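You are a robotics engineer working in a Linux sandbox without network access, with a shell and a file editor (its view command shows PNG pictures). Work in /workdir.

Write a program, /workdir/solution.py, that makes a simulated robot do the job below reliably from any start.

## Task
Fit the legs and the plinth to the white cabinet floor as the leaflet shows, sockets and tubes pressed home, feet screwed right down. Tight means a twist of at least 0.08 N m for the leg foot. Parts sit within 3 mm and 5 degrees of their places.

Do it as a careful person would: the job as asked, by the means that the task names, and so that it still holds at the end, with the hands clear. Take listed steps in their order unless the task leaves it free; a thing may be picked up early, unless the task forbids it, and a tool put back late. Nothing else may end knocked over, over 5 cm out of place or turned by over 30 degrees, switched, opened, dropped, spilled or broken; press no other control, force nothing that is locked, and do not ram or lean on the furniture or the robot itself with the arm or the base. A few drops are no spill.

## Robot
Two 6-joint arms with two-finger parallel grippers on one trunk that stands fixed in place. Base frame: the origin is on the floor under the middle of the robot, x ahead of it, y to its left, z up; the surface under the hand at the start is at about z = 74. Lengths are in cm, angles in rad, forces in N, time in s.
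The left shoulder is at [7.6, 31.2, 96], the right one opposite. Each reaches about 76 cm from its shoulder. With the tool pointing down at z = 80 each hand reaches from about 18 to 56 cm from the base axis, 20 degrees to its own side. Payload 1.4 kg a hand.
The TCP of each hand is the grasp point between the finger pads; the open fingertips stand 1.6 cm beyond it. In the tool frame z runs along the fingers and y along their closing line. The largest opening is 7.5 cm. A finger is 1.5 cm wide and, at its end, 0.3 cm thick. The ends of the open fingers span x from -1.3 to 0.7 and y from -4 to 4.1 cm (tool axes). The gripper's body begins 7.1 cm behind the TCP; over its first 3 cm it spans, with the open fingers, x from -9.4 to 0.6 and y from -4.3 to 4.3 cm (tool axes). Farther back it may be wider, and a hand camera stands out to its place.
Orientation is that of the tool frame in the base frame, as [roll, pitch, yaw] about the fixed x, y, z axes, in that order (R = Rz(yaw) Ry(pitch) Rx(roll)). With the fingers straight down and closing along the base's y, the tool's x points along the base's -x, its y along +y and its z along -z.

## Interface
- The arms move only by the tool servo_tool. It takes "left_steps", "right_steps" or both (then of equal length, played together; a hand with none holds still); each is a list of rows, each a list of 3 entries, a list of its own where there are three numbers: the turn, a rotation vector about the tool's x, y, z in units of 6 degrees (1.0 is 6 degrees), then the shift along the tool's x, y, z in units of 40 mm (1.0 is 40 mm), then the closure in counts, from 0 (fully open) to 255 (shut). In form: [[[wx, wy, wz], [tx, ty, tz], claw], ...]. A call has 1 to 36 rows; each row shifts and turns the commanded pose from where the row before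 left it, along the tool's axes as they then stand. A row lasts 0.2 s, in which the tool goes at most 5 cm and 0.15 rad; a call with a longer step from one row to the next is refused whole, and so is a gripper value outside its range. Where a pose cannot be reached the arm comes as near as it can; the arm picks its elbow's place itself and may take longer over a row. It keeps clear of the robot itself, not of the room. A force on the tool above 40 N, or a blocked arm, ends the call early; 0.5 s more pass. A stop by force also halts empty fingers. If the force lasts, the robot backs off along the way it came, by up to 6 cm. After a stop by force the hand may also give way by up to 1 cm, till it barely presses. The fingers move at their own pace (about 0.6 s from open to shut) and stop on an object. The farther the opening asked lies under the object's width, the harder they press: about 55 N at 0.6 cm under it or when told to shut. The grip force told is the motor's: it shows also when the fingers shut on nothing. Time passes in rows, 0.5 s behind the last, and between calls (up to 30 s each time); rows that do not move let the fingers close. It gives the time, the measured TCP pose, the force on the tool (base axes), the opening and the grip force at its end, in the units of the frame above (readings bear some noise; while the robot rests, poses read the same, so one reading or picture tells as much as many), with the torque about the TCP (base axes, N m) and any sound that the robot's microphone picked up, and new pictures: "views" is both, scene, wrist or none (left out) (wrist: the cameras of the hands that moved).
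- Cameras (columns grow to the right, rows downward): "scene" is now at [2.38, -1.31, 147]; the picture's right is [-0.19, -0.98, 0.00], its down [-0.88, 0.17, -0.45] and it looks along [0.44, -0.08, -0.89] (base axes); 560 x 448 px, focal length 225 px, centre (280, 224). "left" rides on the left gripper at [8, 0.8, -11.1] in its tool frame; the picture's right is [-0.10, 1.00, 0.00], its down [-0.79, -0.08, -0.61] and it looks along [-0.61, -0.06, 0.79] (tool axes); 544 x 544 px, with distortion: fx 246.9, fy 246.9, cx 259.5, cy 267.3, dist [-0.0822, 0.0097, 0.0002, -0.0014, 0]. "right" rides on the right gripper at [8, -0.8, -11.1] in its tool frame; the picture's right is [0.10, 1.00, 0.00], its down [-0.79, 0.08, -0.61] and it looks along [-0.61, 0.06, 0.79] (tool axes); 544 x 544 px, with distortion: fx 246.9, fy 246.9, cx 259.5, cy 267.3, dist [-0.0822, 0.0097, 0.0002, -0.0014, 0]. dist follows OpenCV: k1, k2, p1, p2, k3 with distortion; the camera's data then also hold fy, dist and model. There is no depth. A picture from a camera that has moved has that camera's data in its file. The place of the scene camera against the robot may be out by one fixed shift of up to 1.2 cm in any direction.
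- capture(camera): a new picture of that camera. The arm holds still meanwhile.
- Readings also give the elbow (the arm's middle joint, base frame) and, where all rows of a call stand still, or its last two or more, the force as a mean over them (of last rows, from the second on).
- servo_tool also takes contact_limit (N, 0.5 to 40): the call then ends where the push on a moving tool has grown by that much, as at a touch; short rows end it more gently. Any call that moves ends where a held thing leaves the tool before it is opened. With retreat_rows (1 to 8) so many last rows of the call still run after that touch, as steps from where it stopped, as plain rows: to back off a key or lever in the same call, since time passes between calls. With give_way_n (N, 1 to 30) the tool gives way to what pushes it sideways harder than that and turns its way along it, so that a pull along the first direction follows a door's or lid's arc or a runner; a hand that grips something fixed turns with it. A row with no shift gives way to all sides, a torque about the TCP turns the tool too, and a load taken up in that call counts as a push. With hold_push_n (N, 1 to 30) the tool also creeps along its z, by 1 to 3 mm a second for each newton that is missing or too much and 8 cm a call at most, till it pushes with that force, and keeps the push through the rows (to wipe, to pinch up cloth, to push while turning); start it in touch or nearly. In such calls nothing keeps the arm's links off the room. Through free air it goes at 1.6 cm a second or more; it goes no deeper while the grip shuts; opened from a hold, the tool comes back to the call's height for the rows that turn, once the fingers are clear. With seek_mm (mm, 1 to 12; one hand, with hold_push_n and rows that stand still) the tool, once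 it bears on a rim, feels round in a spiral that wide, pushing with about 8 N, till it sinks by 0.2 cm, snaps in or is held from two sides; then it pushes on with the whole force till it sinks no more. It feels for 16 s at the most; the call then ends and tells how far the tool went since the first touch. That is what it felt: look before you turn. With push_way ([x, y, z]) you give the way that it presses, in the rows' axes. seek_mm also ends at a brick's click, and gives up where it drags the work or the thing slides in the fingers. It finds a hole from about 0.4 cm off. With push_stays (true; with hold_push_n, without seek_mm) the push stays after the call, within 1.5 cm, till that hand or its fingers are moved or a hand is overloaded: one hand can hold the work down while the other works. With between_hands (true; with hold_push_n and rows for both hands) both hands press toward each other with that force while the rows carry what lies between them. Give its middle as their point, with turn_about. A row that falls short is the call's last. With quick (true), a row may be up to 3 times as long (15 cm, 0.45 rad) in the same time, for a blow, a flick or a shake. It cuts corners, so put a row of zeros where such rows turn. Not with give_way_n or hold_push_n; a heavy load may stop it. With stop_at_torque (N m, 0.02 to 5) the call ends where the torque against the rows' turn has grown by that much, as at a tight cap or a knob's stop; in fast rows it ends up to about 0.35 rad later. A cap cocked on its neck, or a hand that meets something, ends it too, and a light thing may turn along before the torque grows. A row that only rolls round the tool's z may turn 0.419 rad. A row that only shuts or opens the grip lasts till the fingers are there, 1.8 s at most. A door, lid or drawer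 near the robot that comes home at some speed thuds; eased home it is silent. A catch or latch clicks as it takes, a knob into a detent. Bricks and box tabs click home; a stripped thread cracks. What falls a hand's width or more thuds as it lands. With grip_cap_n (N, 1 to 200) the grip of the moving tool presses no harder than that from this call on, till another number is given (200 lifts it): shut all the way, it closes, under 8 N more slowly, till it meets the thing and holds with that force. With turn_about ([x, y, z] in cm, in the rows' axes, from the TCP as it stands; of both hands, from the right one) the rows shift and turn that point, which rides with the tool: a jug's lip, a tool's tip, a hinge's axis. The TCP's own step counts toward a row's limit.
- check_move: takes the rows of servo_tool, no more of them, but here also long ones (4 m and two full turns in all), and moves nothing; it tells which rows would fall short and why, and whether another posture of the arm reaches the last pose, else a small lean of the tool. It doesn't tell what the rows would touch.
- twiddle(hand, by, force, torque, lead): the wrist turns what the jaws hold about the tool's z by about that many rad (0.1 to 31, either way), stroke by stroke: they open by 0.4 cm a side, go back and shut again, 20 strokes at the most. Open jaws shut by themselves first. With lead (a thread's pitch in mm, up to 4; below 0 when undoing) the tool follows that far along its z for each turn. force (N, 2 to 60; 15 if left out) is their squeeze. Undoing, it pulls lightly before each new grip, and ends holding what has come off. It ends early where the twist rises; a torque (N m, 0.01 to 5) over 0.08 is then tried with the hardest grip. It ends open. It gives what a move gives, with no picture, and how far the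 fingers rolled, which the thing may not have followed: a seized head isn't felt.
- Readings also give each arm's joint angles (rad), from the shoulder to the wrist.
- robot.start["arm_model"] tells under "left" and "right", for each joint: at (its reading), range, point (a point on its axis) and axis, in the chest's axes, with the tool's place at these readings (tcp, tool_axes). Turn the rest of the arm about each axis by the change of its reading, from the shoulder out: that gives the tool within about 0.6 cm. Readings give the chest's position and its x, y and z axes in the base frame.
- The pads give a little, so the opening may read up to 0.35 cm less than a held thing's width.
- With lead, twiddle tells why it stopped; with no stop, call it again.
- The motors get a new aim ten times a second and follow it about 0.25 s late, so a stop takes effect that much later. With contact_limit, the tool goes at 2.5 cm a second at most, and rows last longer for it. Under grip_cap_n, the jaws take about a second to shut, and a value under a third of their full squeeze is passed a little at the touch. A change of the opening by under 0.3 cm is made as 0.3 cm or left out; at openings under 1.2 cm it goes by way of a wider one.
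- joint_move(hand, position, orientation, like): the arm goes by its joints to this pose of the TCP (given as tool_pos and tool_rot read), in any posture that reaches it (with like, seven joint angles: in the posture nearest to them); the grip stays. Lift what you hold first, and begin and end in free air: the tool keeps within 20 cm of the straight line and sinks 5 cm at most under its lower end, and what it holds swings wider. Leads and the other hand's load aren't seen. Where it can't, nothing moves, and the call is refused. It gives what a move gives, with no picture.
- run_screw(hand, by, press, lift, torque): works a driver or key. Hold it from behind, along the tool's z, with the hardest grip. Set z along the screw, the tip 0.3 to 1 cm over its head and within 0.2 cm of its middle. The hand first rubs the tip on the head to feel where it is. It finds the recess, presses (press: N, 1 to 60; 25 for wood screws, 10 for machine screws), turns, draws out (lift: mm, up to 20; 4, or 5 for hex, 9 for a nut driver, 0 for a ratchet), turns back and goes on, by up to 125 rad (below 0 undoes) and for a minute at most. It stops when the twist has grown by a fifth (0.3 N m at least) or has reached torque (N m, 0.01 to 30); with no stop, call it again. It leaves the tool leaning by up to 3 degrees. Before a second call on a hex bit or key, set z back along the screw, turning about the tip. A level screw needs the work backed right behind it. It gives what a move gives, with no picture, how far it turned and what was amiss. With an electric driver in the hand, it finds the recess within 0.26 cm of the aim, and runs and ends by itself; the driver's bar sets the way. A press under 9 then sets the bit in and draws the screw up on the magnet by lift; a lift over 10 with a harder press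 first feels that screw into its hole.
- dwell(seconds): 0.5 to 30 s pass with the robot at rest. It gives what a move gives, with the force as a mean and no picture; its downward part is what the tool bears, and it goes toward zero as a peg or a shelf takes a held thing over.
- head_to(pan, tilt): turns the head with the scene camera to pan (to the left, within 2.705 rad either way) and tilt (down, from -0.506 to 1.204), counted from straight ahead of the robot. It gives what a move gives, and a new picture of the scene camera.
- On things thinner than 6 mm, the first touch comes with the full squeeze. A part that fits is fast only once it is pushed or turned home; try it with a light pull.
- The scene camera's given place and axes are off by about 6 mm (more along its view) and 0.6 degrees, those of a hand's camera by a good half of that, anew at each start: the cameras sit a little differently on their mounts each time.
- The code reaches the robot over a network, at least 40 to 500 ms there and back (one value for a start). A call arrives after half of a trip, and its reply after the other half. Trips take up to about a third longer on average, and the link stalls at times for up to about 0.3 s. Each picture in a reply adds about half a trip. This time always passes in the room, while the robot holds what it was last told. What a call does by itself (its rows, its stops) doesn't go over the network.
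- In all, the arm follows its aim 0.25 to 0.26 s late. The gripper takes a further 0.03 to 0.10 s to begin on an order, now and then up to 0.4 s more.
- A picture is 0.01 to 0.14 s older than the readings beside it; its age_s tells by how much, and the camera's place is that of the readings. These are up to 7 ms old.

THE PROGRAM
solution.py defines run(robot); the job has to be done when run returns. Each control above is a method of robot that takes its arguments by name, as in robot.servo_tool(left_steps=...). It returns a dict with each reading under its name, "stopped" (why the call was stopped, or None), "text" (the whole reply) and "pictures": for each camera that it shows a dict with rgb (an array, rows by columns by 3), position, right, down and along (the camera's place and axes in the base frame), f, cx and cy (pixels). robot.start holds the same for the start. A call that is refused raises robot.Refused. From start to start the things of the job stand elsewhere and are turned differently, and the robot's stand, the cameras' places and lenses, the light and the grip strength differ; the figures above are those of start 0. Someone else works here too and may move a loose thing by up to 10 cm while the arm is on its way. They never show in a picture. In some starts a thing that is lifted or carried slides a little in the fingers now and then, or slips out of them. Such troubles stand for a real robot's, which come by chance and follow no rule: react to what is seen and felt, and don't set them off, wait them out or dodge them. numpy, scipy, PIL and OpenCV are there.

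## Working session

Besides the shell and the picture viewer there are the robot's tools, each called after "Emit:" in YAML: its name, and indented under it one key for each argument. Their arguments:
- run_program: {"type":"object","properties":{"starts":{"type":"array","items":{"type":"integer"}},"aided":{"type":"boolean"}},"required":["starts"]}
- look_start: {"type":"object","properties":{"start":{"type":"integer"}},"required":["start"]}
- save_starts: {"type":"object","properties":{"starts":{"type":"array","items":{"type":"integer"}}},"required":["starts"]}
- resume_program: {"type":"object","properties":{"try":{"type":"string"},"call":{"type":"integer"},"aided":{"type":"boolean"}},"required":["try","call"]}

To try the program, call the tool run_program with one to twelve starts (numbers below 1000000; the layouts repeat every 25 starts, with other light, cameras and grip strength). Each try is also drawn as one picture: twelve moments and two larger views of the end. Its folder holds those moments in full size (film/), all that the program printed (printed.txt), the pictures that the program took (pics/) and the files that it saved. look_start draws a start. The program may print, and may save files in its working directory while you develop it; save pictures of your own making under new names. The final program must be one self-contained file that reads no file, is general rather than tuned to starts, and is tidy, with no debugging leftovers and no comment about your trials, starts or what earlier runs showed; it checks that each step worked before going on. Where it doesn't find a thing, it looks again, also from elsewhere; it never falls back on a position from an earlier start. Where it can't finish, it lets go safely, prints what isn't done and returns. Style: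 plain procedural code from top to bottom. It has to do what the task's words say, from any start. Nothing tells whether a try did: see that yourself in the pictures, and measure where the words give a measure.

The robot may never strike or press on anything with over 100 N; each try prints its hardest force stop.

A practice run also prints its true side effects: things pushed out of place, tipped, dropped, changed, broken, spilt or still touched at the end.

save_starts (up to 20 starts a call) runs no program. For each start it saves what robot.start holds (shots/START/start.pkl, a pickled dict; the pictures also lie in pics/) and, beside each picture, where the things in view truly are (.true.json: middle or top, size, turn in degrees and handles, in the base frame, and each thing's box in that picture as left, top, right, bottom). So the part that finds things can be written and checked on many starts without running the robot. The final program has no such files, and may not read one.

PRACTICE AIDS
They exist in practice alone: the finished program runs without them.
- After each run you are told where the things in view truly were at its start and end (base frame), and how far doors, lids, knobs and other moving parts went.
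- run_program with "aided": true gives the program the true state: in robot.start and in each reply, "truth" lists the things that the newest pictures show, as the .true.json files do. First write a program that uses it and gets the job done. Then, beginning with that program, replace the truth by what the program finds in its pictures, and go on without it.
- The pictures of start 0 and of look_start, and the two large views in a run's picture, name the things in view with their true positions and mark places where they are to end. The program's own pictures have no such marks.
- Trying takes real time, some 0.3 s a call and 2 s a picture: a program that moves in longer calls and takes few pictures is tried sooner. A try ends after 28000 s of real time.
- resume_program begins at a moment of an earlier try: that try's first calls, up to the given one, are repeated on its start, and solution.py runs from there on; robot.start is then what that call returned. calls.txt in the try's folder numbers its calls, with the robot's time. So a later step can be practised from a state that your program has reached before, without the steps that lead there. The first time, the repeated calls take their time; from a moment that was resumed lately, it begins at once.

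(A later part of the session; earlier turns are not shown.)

```bash
cd /workdir && cat src/d_parts.py src/h_plan.py
```

```text
# ---------------------------------------------------------------- shapes
# A shape is a table of upright prisms: middle (3), half sizes (3), corner radius, bore radius.

def rod(radius, bottom, top, bore=0.0, x=0.0, y=0.0):
    return [x, y, (bottom + top) / 2, radius, radius, (top - bottom) / 2, radius, bore]


def box(xs, ys, zs, corner=0.0):
    spans = np.array([xs, ys, zs], float)
    return [*spans.mean(1), *abs(spans[:, 1] - spans[:, 0]) / 2, corner, 0.0]


def distance(shape, points):
    """Signed distance of points from a shape."""
    x, y, z = (abs(points[..., k, None] - shape[:, k]) for k in range(3))
    u, v = x - shape[:, 3] + shape[:, 6], y - shape[:, 4] + shape[:, 6]
    side = np.where((u > 0) & (v > 0), np.sqrt(u * u + v * v), np.maximum(u, v)) - shape[:, 6]
    if shape[:, 7].any():
        side = np.where(shape[:, 7] > 0, np.maximum(side, shape[:, 7] - np.sqrt(x * x + y * y)), side)
    up = z - shape[:, 5]
    return np.where((side > 0) & (up > 0), np.sqrt(side * side + up * up), np.maximum(side, up)).min(-1)


def blocked(shape, points, eye):
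    """Which of the lines from points to the eye pass through the shape."""
    start = points[:, None] - shape[:, :3]
    way = unit(eye - points)[:, None] + 1e-9
    walls = (np.array([-1, 1])[:, None, None, None] * (shape[:, 3:6] - 0.02) - start) / way
    enter = np.maximum(walls.min(0).max(-1), 0)
    leave = np.minimum(walls.max(0).min(-1), norm(eye - points, axis=1)[:, None])
    flat = np.sum(way[..., :2] ** 2, -1)
    nearest = -np.sum(start[..., :2] * way[..., :2], -1) / flat
    beside = np.sum(start[..., :2] ** 2, -1) - nearest ** 2 * flat

    def length_within(radius):
        half = np.sqrt(np.maximum(radius ** 2 - beside, 0) / flat)
        return np.maximum(np.minimum(leave, nearest + half) - np.maximum(enter, nearest - half), 0)

    outer = norm(shape[:, 3:5] - shape[:, 6:7], axis=1) + shape[:, 6] - 0.02
    rounded = (shape[:, 6] > 0) & (shape[:, 6] < shape[:, 3])
    return (length_within(outer - 0.15 * rounded) - length_within(shape[:, 7] + 0.02) > 0.03).any(1)


def ticks(low, high, gap):
    count = max(int(round(abs(high - low) / gap)), 1)
    return low + (np.arange(count) + 0.5) * (high - low) / count


def sharp_edges(shape, gap):
    """Points and directions (6) along the outer edges of a shape."""
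    edges = []
    for index, (x, y, z, a, b, h, corner, bore) in enumerate(shape):
        rim, own = [], []
        for sign in (-1, 1):
            if corner < a:
                rim += [[t, sign * b, 1, 0] for t in ticks(corner - a, a - corner, gap)]
                rim += [[sign * a, t, 0, 1] for t in ticks(corner - b, b - corner, gap)]
            if corner == 0:
                own += [[x + sign * a, y + s * b, t, 0, 0, 1] for s in (-1, 1) for t in ticks(z - h, z + h, gap)]
        for radius, u, v in ((corner, a - corner, b - corner), (bore, 0, 0)):
            for angle in ticks(0, 2 * np.pi, gap / radius) if radius else ():
                c, s = np.cos(angle), np.sin(angle)
                rim.append([np.sign(c) * u + radius * c, np.sign(s) * v + radius * s, -s, c])
        own = np.array(own + [[x + u, y + v, level, c, s, 0] for u, v, c, s in rim for level in (z - h, z + h)])
        others = np.delete(shape, index, 0)
        edges.append(own[distance(others, own[:, :3]) > 0.01] if len(others) else own)
    return np.vstack(edges)


def outline(kind, eye):
    """The edges and contours of a part that an eye sees, in the part's own frame."""
    edges = [kind.edges]
    for x, y, z, a, _, h, corner, _ in kind.shape:
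        away = np.hypot(eye[0] - x, eye[1] - y)
        if corner == a < away:
            levels = ticks(z - h, z + h, kind.gap)
            for angle in np.arctan2(eye[1] - y, eye[0] - x) + np.array([-1, 1]) * np.arccos(a / away):
                edges.append([x + a * np.cos(angle), y + a * np.sin(angle), 0, 0, 0, 1]
                             + np.outer(levels, [0, 0, 1, 0, 0, 0]))
    edges = np.vstack(edges)
    return edges[~blocked(kind.shape, edges[:, :3], eye)]


def rims(prism, bore=False):
    """Points round the lower and the upper rim of a prism, or of its bore."""
    angles = ticks(0, 2 * np.pi, np.pi / 8)
    ways = np.c_[np.cos(angles), np.sin(angles), 0 * angles]
    rim = prism[7] * ways if bore else np.sign(ways) * (prism[3:6] - prism[6]) + prism[6] * ways
    return prism[:3] + np.array([rim - prism[5] * Z, rim + prism[5] * Z])


def make_kind(name, pieces, gap=0.25, rough=0.0, **facts):
    """gap: the spacing of the points along its edges; rough: how far its true edges stray from them."""
    shape = np.array(pieces, float)
    low, high = (shape[:, :3] - shape[:, 3:6]).min(0), (shape[:, :3] + shape[:, 3:6]).max(0)
    return Record(name=name, shape=shape, gap=gap, rough=rough, edges=sharp_edges(shape, gap), low=low, high=high,
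                  middle=(low + high) / 2, size=norm(high - low) / 2, height=high[2], **facts)


# ---------------------------------------------------------------- the parts and the bench

TABLE_HEIGHT = 74.0
FLOOR_TOP = 1.8
FLOOR_HALF = np.array([13.0, 15.0])
LEGS = np.array([[5.2, -10.5, 0], [5.2, 10.5, 0], [-8.5, -10.5, 0], [-8.5, 10.5, 0]])
PEGS = [(x, y) for x in (-2.1, 2.1) for y in (-2.1, 2.1)]
HOLES = np.array([leg + [x, y, FLOOR_TOP] for leg in LEGS for x, y in PEGS])
HOLE_RADIUS = 0.4
PITCH = 0.3


def pinches(heights, depth, sides=24):
    """Tool poses that pinch a part across its axis, from so many sides and at all slants."""
    height, around, slant = (a.ravel() for a in np.meshgrid(heights, np.arange(sides) / sides, np.arange(72) * 5))
    return (shift(np.outer(height, Z)) @ turn(Z, around * 2 * np.pi) @ turn(Y, slant * DEG)
            @ shift([0.1 + 0.4 * depth, 0, depth - 0.85]))


def edge_grips():
    """Tool poses that take the plinth by its upper edge."""
    along, slant, height = (a.ravel() for a in np.meshgrid(np.arange(-6, 7), np.arange(-50, 51, 5), [7.5, 8.5]))
    poses = shift(np.outer(along, Y) + np.outer(height, Z) + 0.8 * X) @ turn(X, slant * DEG)
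    return [(poses @ turn(Z, side * 90 * DEG) @ DOWN, 1.6, (along / 2) ** 2 + height - 7.5, True) for side in (-1, 1)]


def grasp_table(*sets):
    """Each set gives tool poses, the width they hold, their drawback and whether they can fit the part."""
    poses = np.concatenate([entry[0] for entry in sets])
    widths, drawbacks, fitting = (np.concatenate([np.broadcast_to(entry[k], len(entry[0])) for entry in sets])
                                  for k in (1, 2, 3))
    return Record(poses=poses, widths=widths, drawbacks=drawbacks, fitting=fitting)


# home: height of a part's underside once it is fitted; entry: how far above that it first
# meets its seat; lies: lean and roll of the ways it can lie; rests: how many of these are
# safe to put it down in; symmetry: like turns about its axis.
SOCKET = make_kind(
    "leg socket", [rod(2.05, 1.25, 3.05, 1.75), box((-2.9, 2.9), (-2.9, 2.9), (0.85, 1.25), 0.7)]
    + [rod(0.3, 0, 0.85, x=x, y=y) for x, y in PEGS],
    count=4, weight=0.3, home=0.95, entry=0.85, symmetry=4, lies=[(0, 0), (62, 0), (117, 0), (180, 0)], rests=1,
    grasps=grasp_table((pinches([2.35], 0), 4.1, 0, True)))
TUBE = make_kind(
    "leg tube", [rod(1.6, 5.4, 8.4, 1.26), rod(1.6, 0.25, 5.4), rod(1.41, 0, 0.25)],
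    count=4, weight=0.4, home=2.2, entry=1.8, symmetry=24, lies=[(0, 0), (90, 0), (180, 0)], rests=2,
    grasps=grasp_table((pinches([4.2, 5.6, 7.0], 0.25), 3.2, 0, True), (pinches([1.6], 0.25), 3.2, 0, False)))
CLIP = make_kind(
    "plinth clip", [rod(2.05, 0, 1.6, 1.65), box((1.9, 3.05), (-0.9, 0.9), (0, 0.4)),
                    box((3.05, 3.35), (-1.3, 1.3), (0, 3.4))],
    count=2, weight=0.1, home=4.0, entry=6.6, symmetry=1,
    lies=[(0, 0), (90, 0), (90, 76), (90, -76), (161, 0)], rests=1,
    grasps=grasp_table((pinches([1.25], 0), 4.1, 0, True),
                       (shift(3.2 * X) @ turn(Z, 90 * DEG) @ pinches([2.7], 0, sides=2), 0.3, 3, False)))
FOOT = make_kind(
    "leg foot", [rod(0.75, 0, 0.25), rod(1.0, 0.25, 2.2), rod(2.3, 2.2, 3.4)], rough=0.06,
    count=4, weight=0.3, home=8.4, entry=2.2, symmetry=24, lies=[(58, 0), (0, 0), (180, 0)], rests=2,
    grasps=grasp_table((pinches([2.8], 0.6), 4.7, 0, True), (pinches([3.1], 0), 4.7, 3, True)))
PLINTH = make_kind(
    "plinth board", [box((0, 1.6), (-15, 15), (0, 9.8))]
    + [box((-0.7, 0), (y - 2.05, y + 2.05), (3.0, 5.2)) for y in (-10.5, 10.5)], gap=0.4,
    count=1, weight=3.0, home=1.8, entry=2.65, symmetry=1, lies=[(0, 0)], rests=0, grasps=grasp_table(*edge_grips()))
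SMALL_PARTS = [SOCKET, TUBE, CLIP, FOOT]
END_FOR_END = shift(TUBE.height * Z) @ DOWN

FLOOR = make_kind("cabinet floor", [box((-13, 13), (-15, 15), (0, FLOOR_TOP))], gap=2)
FLOOR_FACE = make_kind("floor's upper face", [box((-13, 13), (-15, 15), (FLOOR_TOP, FLOOR_TOP))], gap=0.8)
STOPS = make_kind("floor's stops", [box((9 * x, 15 * x), (11 * y, 17 * y), (0, 1.2))
                                    for x in (-1, 1) for y in (-1, 1)], gap=2)
BLOCK = make_kind("block", [[x, y, 1.5, 3, 3, 1.5, 0, 1.2] for x in (-4, 4) for y in (-4, 4)]
                  + [box((-7, 7), (-1, 1), (0, 3)), box((-1, 1), (-7, 7), (0, 3))], gap=0.5, symmetry=4)
RACK = make_kind("rack", [box((x - 0.75, x + 0.75), (y - 0.75, y + 0.75), (0, 2.5))
                          for x in (-1.15, 2.75) for y in (-6, 6)])
LEAFLET = make_kind("leaflet", [box((0.68 * z, 19), (-21.5, 21.5), (max(z - 1.5, 0), z + 1.5))
                                for z in range(0, 28, 3)], gap=4, symmetry=1)
TRUNK = make_kind("robot's trunk", [box((-20, 17), (-43, 43), (86, 90.5))], gap=4)


def make_thing(kind, pose):
    """seat: the leg it sits on; fast: pressed or screwed home; mouth: how sure a tube's open end is."""
    return Record(kind=kind, pose=pose, seat=None, fast=False, mouth=0.0, presses=0)


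def resting(kind, lie=(0, 0), step=15):
    """The poses of a part that lies this way on a top, with its middle over the origin."""
    T = turn(Y, lie[0] * DEG) @ turn(Z, lie[1] * DEG) @ shift(-kind.middle)
    yaws = np.arange(0, 360 if lie[0] % 180 else 360 / kind.symmetry, step)
    return turn(Z, yaws * DEG) @ shift(-Z * apply(T, kind.edges[:, :3])[:, 2].min()) @ T


def middle(thing):
    return spot(thing.pose, thing.kind.middle)


# ---------------------------------------------------------------- keeping clear

FINGER_BALLS = np.array([[x, r, z, r] for z, r, back, count in [
    (1.45, 0.15, -0.7, 3), (0.7, 0.22, -1.35, 3), (-0.2, 0.3, -2.1, 4), (-1.3, 0.45, -2.9, 4),
    (-2.6, 0.7, -3.8, 4), (-4.2, 1.0, -5.4, 4), (-5.8, 1.3, -8.2, 5)] for x in np.linspace(back, 0.6 - r, count)])
BODY_BALLS = np.array([[x, y, -7.6, 2.0] for x in np.linspace(-8, -0.8, 4) for y in np.linspace(-3.3, 3.3, 4)]
                      + [[-4.4, 0, z, 3.7] for z in (-11, -14, -17)]
                      + [[8.5, 0.8, -11.8, 2.6], [8.5, -0.8, -11.8, 2.6], [5, 0, -13, 2], [2, 0, -13, 2]])
ARM_BALLS = [(3, [7.4, 0, 4]), (3, [7.4, 0, 7]), (3, [0, 0, 0]), (3, [2, 0, 5]), (2, [17, 0, 6]), (2, [9, 0, 6])]


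def gaps_to(things, points, radii):
    """The least distance of each set of balls from each thing, counted up to 4 cm."""
    gaps = np.full((len(things), len(points)), 4.0)
    radii = np.broadcast_to(radii, points.shape[:-1])
    columns = np.moveaxis(points, -1, 0)
    low, high = (np.ascontiguousarray(columns + side * (radii + 4), np.float32) for side in (-1, 1))
    for gap, thing in zip(gaps, things):
        half = abs(thing.pose[:3, :3]) @ (thing.kind.high - thing.kind.middle)
        least, most = np.float32([middle(thing) - half, middle(thing) + half])[..., None, None]
        near = np.nonzero(np.all((low < most) & (high > least), 0))
        if len(near[0]):
            np.minimum.at(gap, near[0], distance(thing.kind.shape, apply(inv(thing.pose), points[near])) - radii[near])
    return gaps


def all_but(thing):
    return [other for other in job.things if other is not thing] + job.bench


def arm_balls(arm, q, opening, loaded):
    """Middles and radii of balls that stand for the arm in each of these postures."""
    frames = shoulder_pose(arm) @ joint_frames(q)
    balls = np.vstack([FINGER_BALLS, FINGER_BALLS * [1, -1, 1, 1], BODY_BALLS])
    if loaded:
        points = arm.load.kind.edges[::5, :3]
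        balls = np.vstack([balls, np.c_[apply(arm.grip, points), np.full(len(points), 0.1)]])
    sliding = np.outer(np.sign(balls[:, 1]) * (np.arange(len(balls)) < 2 * len(FINGER_BALLS)), Y)
    hand = apply(frames[:, 6], balls[:, :3] + np.multiply.outer(opening / 2, sliding))
    links = [spot(frames[:, joint], point)[:, None] for joint, point in ARM_BALLS]
    return np.concatenate([hand] + links, 1), np.r_[balls[:, 3], np.full(len(links), 3.7)]


def arm_gaps(arm, q, opening, things, loaded=False):
    return gaps_to(things, *arm_balls(arm, q, opening, loaded))


def raised(arm, q, height, back):
    """The posture with the tool lifted to a height and drawn back toward the shoulder, or the nearest such."""
    T = tool_pose(arm, q)
    inward = unit((spot(arm.shoulder) - spot(T)) * [1, 1, 0])
    changes = sorted(product(range(-6, 12, 2), range(0, 50, 7)), key=lambda change: abs(change[0]) + change[1] / 6)
    steps = [np.r_[inward * (back + more) + Z * max(height - T[2, 3], 0), np.cross(Z, inward) * slant * DEG]
             for more, slant in changes]
    postures = np.vstack([posture(arm, nudged(T, np.array(steps))), q])
    return postures[~np.isnan(postures[:, 0])][0] if height else q


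def detours(arm, goal):
    """Runs of postures to pass on the way to a goal: the plain ones first, then random ones."""
    for height, back in [(0, 0), (10, 0), (14, 0), (18, 0), (22, 0), (14, 6), (22, 8), (28, 4)]:
        yield [raised(arm, q, height, back) for q in (arm.q, goal)]
    for _ in range(80):
        first, last = (raised(arm, q, *job.dice.uniform([6, -8], [28, 12])) for q in (arm.q, goal))
        between = first + (last - first) * job.dice.uniform(size=6)
        yield [first, raised(arm, between, *job.dice.uniform([14, -15], [32, 10])), last]


def route(arm, goal):
    """Postures, row by row, that take the arm and its load to the goal clear of everything."""
    best = (-0.9, None)
    opening = max(arm.opening, 7.5 * (1 - arm.claw / 255))
    for count, detour in enumerate(detours(arm, goal)):
        stops = [arm.q] + detour + [goal]
        path = np.vstack([arm.q] + [swing_path(a, b) for a, b in zip(stops, stops[1:]) if abs(a - b).max() > 1e-3])
        gaps = arm_gaps(arm, path, opening, job.things + job.bench, bool(arm.load))
        places = spot(tool_pose(arm, path))
        wanted = np.minimum(*(gaps[:, [end]] + 0.2 * norm(places - places[end], axis=1) for end in (0, -1)))
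        spare = np.min(gaps - np.minimum(wanted - 0.2, 2.0))
        best = max(best, (spare, path), key=lambda entry: entry[0])
        if best[0] >= (0 if count < 7 else -0.5):
            break
    route_note(arm, goal, detour, best, opening)  #D
    if best[1] is None:
        raise Setback("there is no clear way for the arm")
    return np.vstack([best[1][1:], goal])


def rest_posture(arm):
    return np.array([1.15 * arm.side, 0.2, -0.2, 1.3, 0, 0])


def parked(arm):
    return abs(arm.q - rest_posture(arm)).max() < 0.15


def park(arm):
    if not parked(arm):
        follow(arm, route(arm, rest_posture(arm)), rest=0)


def travel(arm, goal, **options):
    """Take the tool to a pose, with the other arm out of the way."""
    q = posture(arm, goal, 0.01)
    if np.isnan(q).any():
        raise Setback("a pose is out of reach")
    for other in job.arms:
        if other is not arm:
            park(other)
    follow(arm, route(arm, q), **options)


# ---------------------------------------------------------------- choosing grasps

HOVER = 4.0
MOVE_COST = 4.0
TOUCH_COST = 60.0


def strain(arm, T, rise):
    """How awkward tool poses are that are come to from above; infinite where out of reach.

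    Postures in which the present step has already gone wrong count as awkward, too.
    """
    cost = (lean(T @ DOWN) / (45 * DEG)) ** 2 + (T[..., 2, 1] / 0.2) ** 2
    for lift in (0, rise):
        q = posture(arm, shift(np.multiply.outer(lift, Z)) @ T) - arm.errors[:6]
        spare = np.minimum(q - LOWEST, HIGHEST - q)
        cost = cost + 0.7 * np.sum(np.maximum(1 - spare / [0.3, 0.3, 0.5, 0.3, 0.3, 0.3], 0) ** 2, -1)
        cost = cost + sum(1.5 * np.exp(-np.sum((q - failed) ** 2, -1) / 0.2) for failed in arm.shunned)
    return np.nan_to_num(cost, nan=np.inf)


def crowding(arm, T, opening, things):
    """How near the open hand comes to things at and above these poses; infinite where it runs into one."""
    gaps = np.minimum(*(arm_gaps(arm, posture(arm, shift(lift * Z) @ T, -0.1), opening, things) for lift in (0, HOVER)))
    least = gaps.min(0)
    cost = 3 * np.sum(np.maximum(1 - gaps / 1.3, 0) ** 2, 0) + TOUCH_COST * (least < 0.08) * (1.1 - least)
    return np.where(least > -0.4, cost, np.inf)


def with_crowding(costs, arm, T, opening, things):
    """The costs of tool poses, with their crowding added."""
    costs, open_to = costs.copy(), np.isfinite(costs)
    if open_to.any():
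        costs[open_to] += crowding(arm, T[open_to], np.broadcast_to(opening, costs.shape)[open_to], things)
    return costs


def reach_costs(kind, places, rise):
    """The strain of every grasp at every place, by place, arm and grasp."""
    costs = np.full((len(places), 2, len(kind.grasps.poses)), np.inf, np.float32)
    upward = np.einsum("pa,gab->pgb", places[:, 2, :3], kind.grasps.poses[:, :3, :3], optimize=True)
    p, g = np.nonzero((upward[..., 2] < -0.45) & (abs(upward[..., 1]) < 0.3))
    for a, arm in enumerate(job.arms):
        costs[p, a, g] = strain(arm, places[p] @ kind.grasps.poses[g], rise)
    return costs


def way_stations(thing):
    """Poses in which a part may be put down on the way, to be taken anew."""
    others = [other for other in job.things if other is not thing]
    spots = np.array([[x, 0, FLOOR_TOP] for x in (-8, -1.5, 5)])
    spots = list(spots[gaps_to(others, spots[:, None] + Z, 4.0).min(0, initial=4) > 1.5])
    grid = plane_grid(np.arange(-14, 20, 2), np.arange(-56, 57, 2), 0).reshape(-1, 3)
    room = gaps_to(others + job.bench[1:], grid[:, None] + Z, 4.5).min(0)
    for arm in job.arms:
        merit = np.where(room > 0.5, room - 0.2 * norm(grid - spot(arm.shoulder, [38, 0, -22]), axis=1), -np.inf)
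        for _ in range(2):
            if merit.max() > -np.inf:
                spots.append(grid[merit.argmax()])
                merit[norm(grid - spots[-1], axis=1) < 8] = -np.inf
    rests = [pose for lie in thing.kind.lies[:thing.kind.rests] for pose in resting(thing.kind, lie, 30)]
    return np.array([shift(place) @ rest for place in spots for rest in rests]).reshape(-1, 4, 4)


def plan_carry(thing, goals):
    """The first move of the easiest way to bring a part to one of its goals.

    A part that lies on its side may be taken askew: the closing fingers swing it round.
    The crowding at a place is first guessed, and worked out only once the way leads there.
    """
    kind, grasps, guess = thing.kind, thing.kind.grasps, 4.0
    twists = np.array([0, -20, 20, -40, 40] if abs(thing.pose[2, 2]) < 0.7 else [0]) * DEG
    starts = shift(middle(thing)) @ turn(Z, twists) @ shift(-middle(thing)) @ thing.pose
    stations = way_stations(thing)
    places = np.concatenate([starts, goals, stations])
    role = np.repeat(["start", "goal", "station"], [len(starts), len(goals), len(stations)])
    costs = guess + np.concatenate([
        reach_costs(kind, starts, HOVER), np.where(grasps.fitting, 2 * reach_costs(kind, goals, kind.entry + 2), np.inf),
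        reach_costs(kind, stations, HOVER)])
    costs[:len(starts)] += (abs(twists) / (8 * DEG))[:, None, None]
    checked = np.zeros(len(places), bool)
    while True:
        to_go = np.where(role == "goal", 0, np.inf)
        for _ in range(4):
            onward = costs + np.float32(np.where(role == "start", np.inf, to_go))[:, None, None]
            total = costs + np.float32(onward.min(0) + MOVE_COST + grasps.drawbacks)
            to_go = np.where(role == "goal", 0, total.min((1, 2)))
        way, moves = [to_go[:len(starts)].argmin()], []
        if np.isinf(to_go[way[0]]):
            return Record(thing=thing, cost=np.inf)
        while role[way[-1]] != "goal":
            moves.append(np.unravel_index(total[way[-1]].argmin(), total.shape[1:]))
            way.append(onward[(slice(None),) + moves[-1]].argmin())
        if checked[way].all():
            break
        for p in (p for p in way if not checked[p]):
            checked[p] = True
            costs[p] -= guess
            stages = [(grasps.widths + 1, make_thing(kind, places[p]))] + [(7.5, thing)] * int(0 < p < len(starts))
            for opening, itself in stages:
                costs[p] = [with_crowding(row, arm, places[p] @ grasps.poses, opening, all_but(thing) + [itself])
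                            for arm, row in zip(job.arms, costs[p])]
    arm, grasp, width = job.arms[moves[0][0]], grasps.poses[moves[0][1]], grasps.widths[moves[0][1]]
    pick = places[way[0]] @ grasp
    openings = np.full(5, 7.5) if way[0] else width + np.linspace(2.2, 1, 5)
    opening = openings[crowding(arm, np.array([pick] * 5), openings, all_but(thing) + [thing]).argmin()]
    return Record(thing=thing, cost=to_go[way[0]], moves=len(moves), arm=arm, pick=pick, grip=inv(grasp),
                  width=width, opening=opening, place=places[way[1]])


def hardship(thing, step):
    """How hard a part would be to take if it lay this step from where it is."""
    moved, grasps = make_thing(thing.kind, shift(step) @ thing.pose), thing.kind.grasps
    costs = [with_crowding(row, arm, moved.pose @ grasps.poses, grasps.widths + 1.5, all_but(thing) + [moved])
             for arm, row in zip(job.arms, reach_costs(thing.kind, moved.pose[None], HOVER)[0])]
    out = min(norm((middle(moved) - spot(arm.shoulder))[:2]) for arm in job.arms)
    return min(np.min(costs), 20) + 0.2 * max(out - 60, 0) ** 2


def plan_drag(thing):
    """The easiest stroke of the shut fingertips that draws a far part to where it can be taken."""
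    arm = min(job.arms, key=lambda arm: norm(middle(thing) - spot(arm.shoulder)))
    inward = (spot(arm.shoulder) - middle(thing)) * [1, 1, 0]
    edges = apply(thing.pose, thing.kind.edges[::3, :3])
    behind, aside, height = (a.ravel() for a in np.meshgrid(np.arange(-4, 6, 0.5), np.arange(-3, 3.1, 1.5), [0.6, 1.2, 1.8]))
    slant, roll = (a.ravel() for a in np.meshgrid(np.arange(20, 71, 5), [0, -45, 45, -75, 75, -100, 100]))
    best, now = Record(thing=thing, cost=np.inf), hardship(thing, 0 * Z)
    for length, swerve in product([10, 7, 4] if norm(inward) > 56 else [], range(-100, 101, 25)):
        way = spot(turn(Z, swerve * DEG), unit(inward))
        swept = edges + np.outer(np.arange(1, length + 1), way)[:, None] + 0.5 * Z
        drawback = 30 + hardship(thing, (length - 1) * way) - now
        if drawback > min(best.cost, 25) or gaps_to(all_but(thing), swept, 0).min() < 0.2:
            continue
        tips = middle(thing) * [1, 1, 0] + np.c_[-behind, aside, height + edges[:, 2].min()] @ [way, np.cross(Z, way), Z]
        ahead = distance(thing.kind.shape, apply(inv(thing.pose), tips[:, None] + np.outer(np.arange(0, 2.6, 0.1), way)))
        biting = (ahead[:, 0] > 0.6) & (ahead.min(1) < -0.1)
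        poses = (aimed(arm, tips[biting, None], slant, 0, roll) @ shift(-1.6 * Z)).reshape(-1, 4, 4)
        costs = np.repeat((aside ** 2 + 2 * height ** 2)[biting], len(slant)) + drawback + strain(arm, poses, HOVER) / 3
        costs = with_crowding(costs, arm, poses, 0, all_but(thing) + [thing])
        for later in (shift(share * length * way) @ poses for share in (0.5, 1)):
            costs = with_crowding(costs + strain(arm, later, HOVER) / 20, arm, later, 0, all_but(thing))
        if costs.min(initial=np.inf) < best.cost:
            best = Record(thing=thing, cost=costs.min(), arm=arm, start=poses[costs.argmin()], stroke=length * way)
    return best
```

```bash
cd /workdir && cat src/j_hand.py src/k_job.py src/z_run.py
```

```text
# ---------------------------------------------------------------- handling parts

def load_pose(arm):
    return tool_pose(arm) @ arm.grip


def holds(arm):
    return abs(arm.opening + 0.08 - arm.width) < min(0.4, arm.width / 2)


def take(plan):
    """Pick a part up as planned; False if a close look calls for a new plan."""
    arm, thing, before = plan.arm, plan.thing, plan.thing.pose
    print(f'take {thing.kind.name} {middle(thing).round()} {arm.name} slant {lean(plan.pick @ DOWN) / DEG:.0f} moves {plan.moves} cost {plan.cost:.0f}')  #D
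    arm.claw = closure(plan.opening)
    travel(arm, shift(HOVER * Z) @ plan.pick, picture=True)
    if not close_look(arm, thing):
        return False
    change = step_to(before, thing.pose)[3:]
    if thing.kind.symmetry > 4:
        change -= before[:3, 2] * (before[:3, 2] @ change)
    pick = shift(middle(thing)) @ turn(change) @ shift(-spot(before, thing.kind.middle)) @ plan.pick
    land(arm, pick, height=3)
    set_fingers(arm, 0, 4)
    print(f'  shut {arm.opening}', mmdeg(step_to(pick, tool_pose(arm))))  #D
    job.things.remove(thing)
    arm.width, arm.grip = plan.width, shift(spot(inv(tool_pose(arm)) @ pick) * [1, 0, 1]) @ plan.grip
    if not holds(arm):
        set_fingers(arm, plan.opening, 3)
        raise Setback(f"the fingers missed the {thing.kind.name}")
    arm.load = thing
    follow(arm, upward_path(arm, HOVER), rest=0)
    return True


def let_go(arm, rise=HOVER):
    """Open the fingers and draw the hand up, ready for a picture."""
    thing = arm.load
    thing.pose, arm.load = load_pose(arm), None
    job.things.append(thing)
    set_fingers(arm, arm.width + 1.3, 3)
    follow(arm, upward_path(arm, rise), picture=True)


def hold_over(arm, place, rise):
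    """Carry the load to this height over a place, and see how it sits in the fingers."""
    travel(arm, shift(rise * Z) @ place @ inv(arm.grip), picture=True)
    if not holds(arm):
        raise Setback(f"the {arm.load.kind.name} slipped in the fingers")
    look_in_hand(arm)


def put_down(arm, place):
    thing = arm.load
    land(arm, place @ inv(arm.grip), 0.2)
    let_go(arm)
    thing.pose = place


def set_aside(arm):
    """Put the load down wherever that is easiest."""
    follow(arm, upward_path(arm, 2), rest=0)
    places = PLINTH_STANDS if arm.load.kind is PLINTH else way_stations(arm.load)
    poses, arm.width = places @ inv(arm.grip), arm.opening + 0.08
    place = places[with_crowding(strain(arm, poses, HOVER), arm, poses, arm.width + 1.3, all_but(arm.load)).argmin()]
    hold_over(arm, place, HOVER)
    put_down(arm, place)


def drag(plan):
    """Draw a far part nearer with the shut fingertips, and find it again."""
    arm, thing, before = plan.arm, plan.thing, middle(plan.thing)
    print(f'drag {thing.kind.name} {before.round()} {plan.stroke.round()} slant {lean(plan.start @ DOWN) / DEG:.0f} cost {plan.cost:.0f}')  #D
    arm.claw = closure(3)
    travel(arm, shift(HOVER * Z) @ plan.start, picture=True)
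    if close_look(arm, thing):
        start, arm.claw = shift(middle(thing) - before) @ plan.start, closure(0)
        land(arm, start, height=3)
        follow(arm, straight_path(arm, shift(plan.stroke) @ start, int(3 * norm(plan.stroke))))
        thing.pose = shift(plan.stroke) @ thing.pose
        follow(arm, upward_path(arm, HOVER), rest=0)
        survey([], middle(thing) - plan.stroke / 3, 11)


def bring(kind, goals):
    """Bring one of the loose parts of a kind over one of the goals; gives the arm and that goal."""
    candidates = loose(kind)
    for _ in range(10):
        plans = [plan_carry(thing, goals) for thing in candidates]
        drags = [plan_drag(thing) for thing in candidates] if all(plan.cost > TOUCH_COST for plan in plans) else []
        plan = min(plans + drags, key=lambda plan: plan.cost, default=Record(cost=np.inf))
        if np.isinf(plan.cost):
            raise Setback(f"there is no {kind.name} that can be taken")
        candidates = [plan.thing]
        if plan in drags:
            drag(plan)
            candidates = loose(kind)
        elif take(plan):
            hold_over(plan.arm, plan.place, kind.entry + 2 if plan.moves == 1 else HOVER)
            if plan.moves == 1:
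                print(f'  hover slant {lean(tool_pose(plan.arm) @ DOWN) / DEG:.0f} v{DEV.n - 1} q', plan.arm.motor)  #D
                return plan.arm, plan.place
            put_down(plan.arm, plan.place)
    raise Setback(f"the {kind.name} can't be brought to its place")


def push(arm, forces, point, pose=None, picture=False):
    """Press down at a point of the tool, with one force a row, on the way to a pose."""
    q = arm.q if pose is None else posture(arm, pose, -0.05)
    q = np.where(np.isnan(q), arm.q, q)
    commands = []
    for force in forces:
        arm.effort = effort_for(arm, q, force, point)
        commands.append(motor_command(arm, q, np.clip((q - arm.q) / 0.005, -1, 1), arm.effort))
    picture = picture or DEV.pics  #D
    send(arm, commands, picture)


def best_aim(misses):
    """The shift from its reckoned place at which a hole most likely is, after these misses."""
    grid = plane_grid(*[np.linspace(-0.5, 0.5, 41)] * 2, 0).reshape(-1, 3)
    chance = (1 + (norm(grid, axis=1) / 0.13) ** 2) ** -2.5
    for miss in misses:
        chance *= 1 - 0.85 * np.exp(-(norm((grid - miss)[:, :2], axis=1) / 0.09) ** 2)
    return grid[chance.argmax()]


# ---------------------------------------------------------------- the steps of the job

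FIRM_PRESS = [6, 14, 20, 25, 29, 32]


def seats(kind, leg):
    return shift(LEGS[leg] + kind.home * Z) @ turn(Z, np.arange(kind.symmetry) * 2 * np.pi / kind.symmetry)


def feel_in(arm, goal, depth, force):
    """Set the load on its seat again and again, till a push sinks it by this depth."""
    kind, misses, strays = arm.load.kind, [], [np.zeros(3)]
    rim = shift(kind.entry * Z) @ goal
    for attempt in range(1, 25):
        aim = best_aim(misses) - np.mean(strays[-3:], 0)
        land(arm, shift(aim) @ rim @ inv(arm.grip), 0.25)
        miss = step_to(rim, load_pose(arm))[:3] * [1, 1, 0]
        strays.append(np.clip(miss - aim, -0.6, 0.6))
        push(arm, [force / 2, force, force], spot(arm.grip), shift(miss - 1.5 * depth * Z) @ rim @ inv(arm.grip))
        print('    land', (best_aim(misses)[:2] * 10).round(1), (miss[:2] * 10).round(1), mmdeg(step_to(rim, load_pose(arm))), versus(kind, rim) * DEV.pics, job.heard)  #D
        misses.append(step_to(rim, load_pose(arm))[:3])
        if misses[-1][2] < -depth:
            return
        push(arm, [force / 3, 0], spot(arm.grip))
        if attempt % 4 == 0:
            follow(arm, upward_path(arm, 1.5), picture=True)
            look_in_hand(arm)
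    raise Setback(f"the {kind.name} does not go onto its seat")


def press(arm, pose, point, forces):
    """Press a point of the tool down toward a pose, harder and harder, till a part snaps in."""
    force = forces[0] / 2
    for harder in forces:
        miss = step_to(pose, tool_pose(arm))
        if "snap" in job.heard or miss[2] < -0.6 or norm(miss[:2]) > 1.0:
            break
        try:
            push(arm, [(force + harder) / 2, harder, harder], point, shift(miss[:3] * [1, 1, 0]) @ pose)
        except Setback:
            print('    stopped')  #D
            return
        print(f'    {harder}N', mmdeg(step_to(pose, tool_pose(arm))), job.heard, arm.reply[arm.name + '_force'][2], arm.opening)  #D
        force = harder
    push(arm, [force / 2, 1, 0], point)


def press_in_grip(arm, goal, forces):
    press(arm, goal @ inv(arm.grip), spot(arm.grip), forces)
    return "snap" in job.heard


def set_socket(arm, goal):
    feel_in(arm, goal, 0.2, 14)
    return press_in_grip(arm, goal, [21])


def set_tube(arm, goal):
    feel_in(arm, goal, 0.5, 4)
    return press_in_grip(arm, goal, [10, 16, 20, 24])


def set_clip(arm, goal):
    feel_in(arm, goal, 0.5, 3)
    follow(arm, straight_path(arm, shift(-0.2 * Z) @ goal @ inv(arm.grip), 10), press=2)
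    press_in_grip(arm, goal, [7])
    return True


def set_foot(arm, goal):
    feel_in(arm, goal, 0.55, 3)
    push(arm, [1, 0], spot(arm.grip))
    return False


def inspect(thing, leg, views):
    """See that a part sits on its seat, and how deep; else it counts as lost."""
    kind = thing.kind
    seat = max(seats(kind, leg), key=lambda seat: seat[:3, 0] @ thing.pose[:3, 0])
    fits = [fit(view, kind, shift(height * Z) @ seat, spread([0.07, 0.07, 0.3], [1.5, 1.5, 4]), [thing])
            for view in views for height in np.arange(0, kind.entry, 0.6)]
    pose, share = max(fits, key=lambda entry: entry[1], default=(seat, 0))
    print(f'  SET {kind.name} {leg} fast {thing.fast} v{DEV.n - 1} {share:.2f}', mmdeg(step_to(seat, pose)), versus(kind, seat))  #D
    if share < 0.45:
        job.things.remove(thing)
        return False
    thing.fast = thing.fast and pose[2, 3] < kind.home + 0.3
    thing.seat, thing.pose = leg, seat if thing.fast else pose
    return True


def set_part(kind, leg, skill):
    """Bring a loose part onto its seat, let go of it and see that it sits there."""
    arm, goal = bring(kind, seats(kind, leg))
    thing, job.heard = arm.load, ""
    thing.fast = skill(arm, goal)
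    let_go(arm, HOVER + 4 * (kind is CLIP))
    if not inspect(thing, leg, [hand_view(arm)]):
        raise Setback(f"the {kind.name} does not sit on its seat")
    return thing


def press_home(thing):
    """Press a socket by its plate, or a tube or a clip by its rim, with both fingertips till it is home."""
    kind = thing.kind
    height, opening, forces = {SOCKET: (1.25, 4.7, FIRM_PRESS), TUBE: (TUBE.height, 2.55, FIRM_PRESS),
                               CLIP: (1.6, 3.5, [4, 7, 10])}[kind]
    around, slant = (a.ravel() * DEG for a in np.meshgrid(np.arange(0, 360, 10), np.arange(-50, 51, 5)))
    tips = np.c_[np.clip(-5 * slant, -0.6, 0.5), 0 * slant, 0 * slant + 1.55]
    poses = shift(spot(thing.pose, height * Z)) @ turn(Z, around) @ turn(Y, slant) @ DOWN @ shift(-tips)
    drawbacks = 4 * slant ** 2 + 20 * (kind is CLIP) * np.sin(around) ** 4
    costs = np.array([with_crowding(strain(arm, poses, HOVER) + drawbacks + parked(arm), arm, poses, opening,
                                    all_but(thing)) for arm in job.arms])
    if np.isinf(costs.min()):
        raise Setback("the fingertips don't reach")
    a, best = np.unravel_index(costs.argmin(), costs.shape)
    arm, rise, job.heard = job.arms[a], HOVER + 4 * (kind is CLIP), ""
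    travel(arm, shift(rise * Z) @ poses[best], rest=0)
    set_fingers(arm, opening, picture=kind is TUBE)
    thing.mouth = min(thing.mouth, 0.5)
    if kind is TUBE and judge_mouth(thing, [hand_view(arm)]):
        thing.seat = None
        raise Setback("the leg tube is upside down")
    print(f'  tips slant {slant[best] / DEG:.0f} mouth {thing.mouth:.1f}')  #D
    aim = poses[best]
    for _ in range(5):
        land(arm, shift(0.3 * Z) @ aim)
        aside = spot(inv(poses[best]) @ tool_pose(arm))[1]
        if abs(aside) < 0.12:
            break
        aim = aim @ shift(-0.6 * aside * Y)
    press(arm, shift((kind.home - thing.pose[2, 3]) * Z) @ poses[best], tips[best], forces)
    follow(arm, upward_path(arm, rise), picture=True)
    thing.presses += 1
    thing.fast = "snap" in job.heard or kind is CLIP or thing.presses > 2
    if inspect(thing, thing.seat, [hand_view(arm)]) and thing.pose[2, 3] > kind.home + kind.entry - 0.2:
        thing.seat = None
    if not thing.fast or thing not in job.things:
        raise Setback(f"the {kind.name} has not gone home")


def plan_stroke(foot):
    """The arm, its grasp and the angles of the longest easy stroke that turns a foot clockwise."""
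    angles = np.arange(36) * -10 * DEG
    best = Record(merit=0)
    for arm, slant in product(job.arms, np.arange(-40, 51, 5) * DEG):
        grasp = shift(2.8 * Z) @ turn(Y, -slant) @ DOWN @ shift([0.3, 0, -0.4])
        poses = shift(spot(foot.pose)) @ turn(Z, angles) @ grasp
        costs = strain(arm, shift((FOOT.home - foot.pose[2, 3]) * Z) @ poses, 4.0)
        costs = with_crowding(costs, arm, poses, 7.0, all_but(foot))
        for first, count in product(range(36), range(4, 21)):
            span = np.take(costs, range(first, first + count), mode="wrap")
            merit = (count - 1) / (count + 6) / (1 + 0.1 * span.max() + 0.1 * span.mean() + 0.05 * parked(arm))
            if merit > best.merit:
                best = Record(merit=merit, arm=arm, grasp=grasp, angles=angles[first] + angles[[0, count - 1]])
    if not best.merit:
        raise Setback("no hand can turn the foot")
    return best.arm, best.grasp, best.angles


def stroke_path(arm, place, grasp, first, last, lead=0.0):
    """Postures that take a grasp round a foot from one angle to another, rising by lead in each turn."""
    speeds = np.minimum(*[np.arange(1, abs(first - last) / 0.13 + 4)[::way] for way in (1, -1)]).clip(0, 3)
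    turned = (last - first) * np.r_[0, np.cumsum(speeds) / speeds.sum()]
    path = posture(arm, shift(np.outer(turned / (2 * np.pi) * lead, Z)) @ place @ turn(Z, first + turned) @ grasp, -0.1)
    if np.isnan(path).any():
        raise Setback("a pose is out of reach")
    return path


def screw_down(foot):
    """Turn a foot stroke by stroke, till it is right down and has withstood two more strokes.

    The fingers squeeze lightly: they slip at about 0.3 N m, well before they could lever the leg out.
    """
    arm, grasp, (first, last) = plan_stroke(foot)
    print(f'  stroke {arm.name} slant {lean(grasp @ DOWN) / DEG:.0f} span {(first - last) / DEG:.0f}')  #D
    arm.claw = closure(6.5)
    place = shift(LEGS[foot.seat] + foot.pose[2, 3] * Z)
    start, withstood, free_twists = min(first, last + angle_left(foot)), 0, []
    travel(arm, shift(2.7 * Z) @ place @ turn(Z, start) @ grasp)
    land(arm, place @ turn(Z, start) @ grasp, height=2.5)
    job.squeeze = 10
    for _ in range(int(8 * 2 * np.pi / (first - last))):
        set_fingers(arm, 0, 4)
        a = step_to(place @ turn(Z, start) @ grasp, tool_pose(arm)), arm.opening, arm.reply[arm.name + '_grip_force']  #D
        try:
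            follow(arm, stroke_path(arm, place, grasp, start, last, PITCH), rest=1, press=3)
            twist = arm.reply[arm.name + "_moment"][2]
        except Setback:
            twist = np.inf
        b = step_to(place @ turn(Z, last) @ grasp, tool_pose(arm)), arm.opening, twist, round((start - last) / DEG)  #D
        set_fingers(arm, 6.5, 2)
        start = min(first, last + angle_left(foot, start - last))
        follow(arm, stroke_path(arm, place, grasp, last, start), picture=True)
        pose, share = fit(hand_view(arm), FOOT, place, spread([0.05, 0.05, 0.3], [1, 1, 0]), [foot])
        print(f'    v{DEV.n - 1} shut', mmdeg(a[0])[:-15], *a[1:], 'end', mmdeg(b[0]), *b[1:], f'z {pose[2, 3]:.2f} {share:.2f}', versus(FOOT, pose))  #D
        if share < 0.35:
            job.things.remove(foot)
            raise Setback("the leg foot is not in its tube")
        foot.pose = place = shift(LEGS[foot.seat] + pose[2, 3] * Z)
        if pose[2, 3] > FOOT.home + 0.18:
            free_twists.append(twist)
        elif twist > np.median(free_twists[-5:] or 0.1) + 0.1:
            withstood += 1
        if withstood == 2:
            job.squeeze, foot.fast = 200, True
            follow(arm, upward_path(arm, HOVER), rest=0)
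            return
    raise Setback("the leg foot does not get tight")


def angle_left(foot, turned=0.0):
    """How far a foot has yet to be turned, with a good bit to spare."""
    return max((foot.pose[2, 3] - FOOT.home) / PITCH * 2 * np.pi - turned, 0) + 50 * DEG


# ---------------------------------------------------------------- the job

def seated(kind, leg):
    return next((thing for thing in job.things if thing.kind is kind and thing.seat == leg), None)


def fitted(kind, leg):
    return bool(seated(kind, leg)) and seated(kind, leg).fast


def fit_part(kind, leg):
    if kind is PLINTH:
        return fit_plinth()
    skill, finish = {SOCKET: (set_socket, press_home), TUBE: (set_tube, press_home),
                     CLIP: (set_clip, press_home), FOOT: (set_foot, screw_down)}[kind]
    thing = seated(kind, leg) or set_part(kind, leg, skill)
    if not thing.fast:
        finish(thing)


def sunk(arm):
    """Whether the load has already gone into a seat."""
    kind, place = arm.load.kind, spot(load_pose(arm))
    return norm((LEGS - place)[:, :2], axis=1).min() < 0.6 and place[2] < kind.home + kind.entry - 0.3


def free_hands():
    """Let go safely of whatever the hands hold, and draw them up."""
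    job.squeeze = 200
    for arm in job.arms:
        arm.thrust = 0
        if arm.opening < 0.12:
            arm.load = None
        if arm.load and sunk(arm):
            let_go(arm, HOVER + 4)
        elif arm.load:
            set_aside(arm)
        elif job.bench and not parked(arm):
            set_fingers(arm, arm.opening + 1.0, 3)
            follow(arm, upward_path(arm, max(14 - tool_pose(arm)[2, 3], 0)), rest=0)


def recover(kind, leg, thorough):
    """After a setback: free the hands and find out anew where things are."""
    busy = [arm for arm in job.arms if not parked(arm)]
    place = spot(tool_pose(busy[0])) if busy else LEGS[leg]
    for arm in busy:
        arm.shunned.append(arm.motor)
    free_hands()
    if kind is PLINTH:
        if missing(PLINTH) or thorough:
            job.things = [thing for thing in job.things if thing.kind is not PLINTH]
            views = [scene_view()]
            look_at(place * [1, 1, 0] + plane_grid(*[np.arange(-12, 13, 6)] * 2, 3).reshape(-1, 3), Z, 32, views, 3)
            pose = find_plinth(views)
            job.things += [] if pose is None else [make_thing(PLINTH, pose)]
        return
    views = []
    if not seated(kind, leg) and norm((place - LEGS[leg])[:2]) < 6:
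        job.things = [thing for thing in job.things if thing.seat is not None or norm((middle(thing) - LEGS[leg])[:2]) > 3]
        look_at(LEGS[[leg]] + (kind.home + kind.height) * Z, Z, 14, views, 2)
        job.things.append(make_thing(kind, seats(kind, leg)[0]))
        inspect(job.things[-1], leg, views)
    if not seated(kind, leg):
        if missing(kind):
            survey(views, place, 14)
        if missing(kind) or thorough:
            survey(views + [scene_view()])


def persist(kind, leg):
    """Fit one part, with a fresh look and a fresh plan after each setback."""
    for arm in job.arms:
        arm.shunned = []
    for attempt in range(10):
        try:
            if attempt:
                recover(kind, leg, thorough=attempt % 3 == 0)
            fit_part(kind, leg)
        except Setback as why:
            print(f"Setback with {kind.name} {leg + 1}: {why}")
        if fitted(kind, leg):
            return True
    return False


def work():
    steps = [(kind, leg) for kind in SMALL_PARTS + [PLINTH] for leg in range(kind.count)]
    while steps and (fitted(*steps[0]) or persist(*steps[0])):
        steps.pop(0)
    for _ in range(3):
        try:
            if steps:
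                free_hands()
            for arm in job.arms:
                park(arm)
        except Setback as why:
            print(f"Setback in clearing the hands: {why}")
    print("Not done: " + ", ".join(f"{kind.name} {leg + 1}" for kind, leg in steps) if steps else "All parts are fitted.")


def run(robot):
    robot = Spy(robot)  #D
    vars(job).update(robot=robot, things=[], bench=[], whites={}, heard="", squeeze=200, dice=np.random.default_rng(0))
    job.arms = [make_arm("left", 1), make_arm("right", -1)]
    for _ in range(3):
        try:
            first_look()
        except Setback as why:
            print(f"Setback in looking round: {why}")
        else:
            return work()
    print("Not done: no part is fitted.")
```

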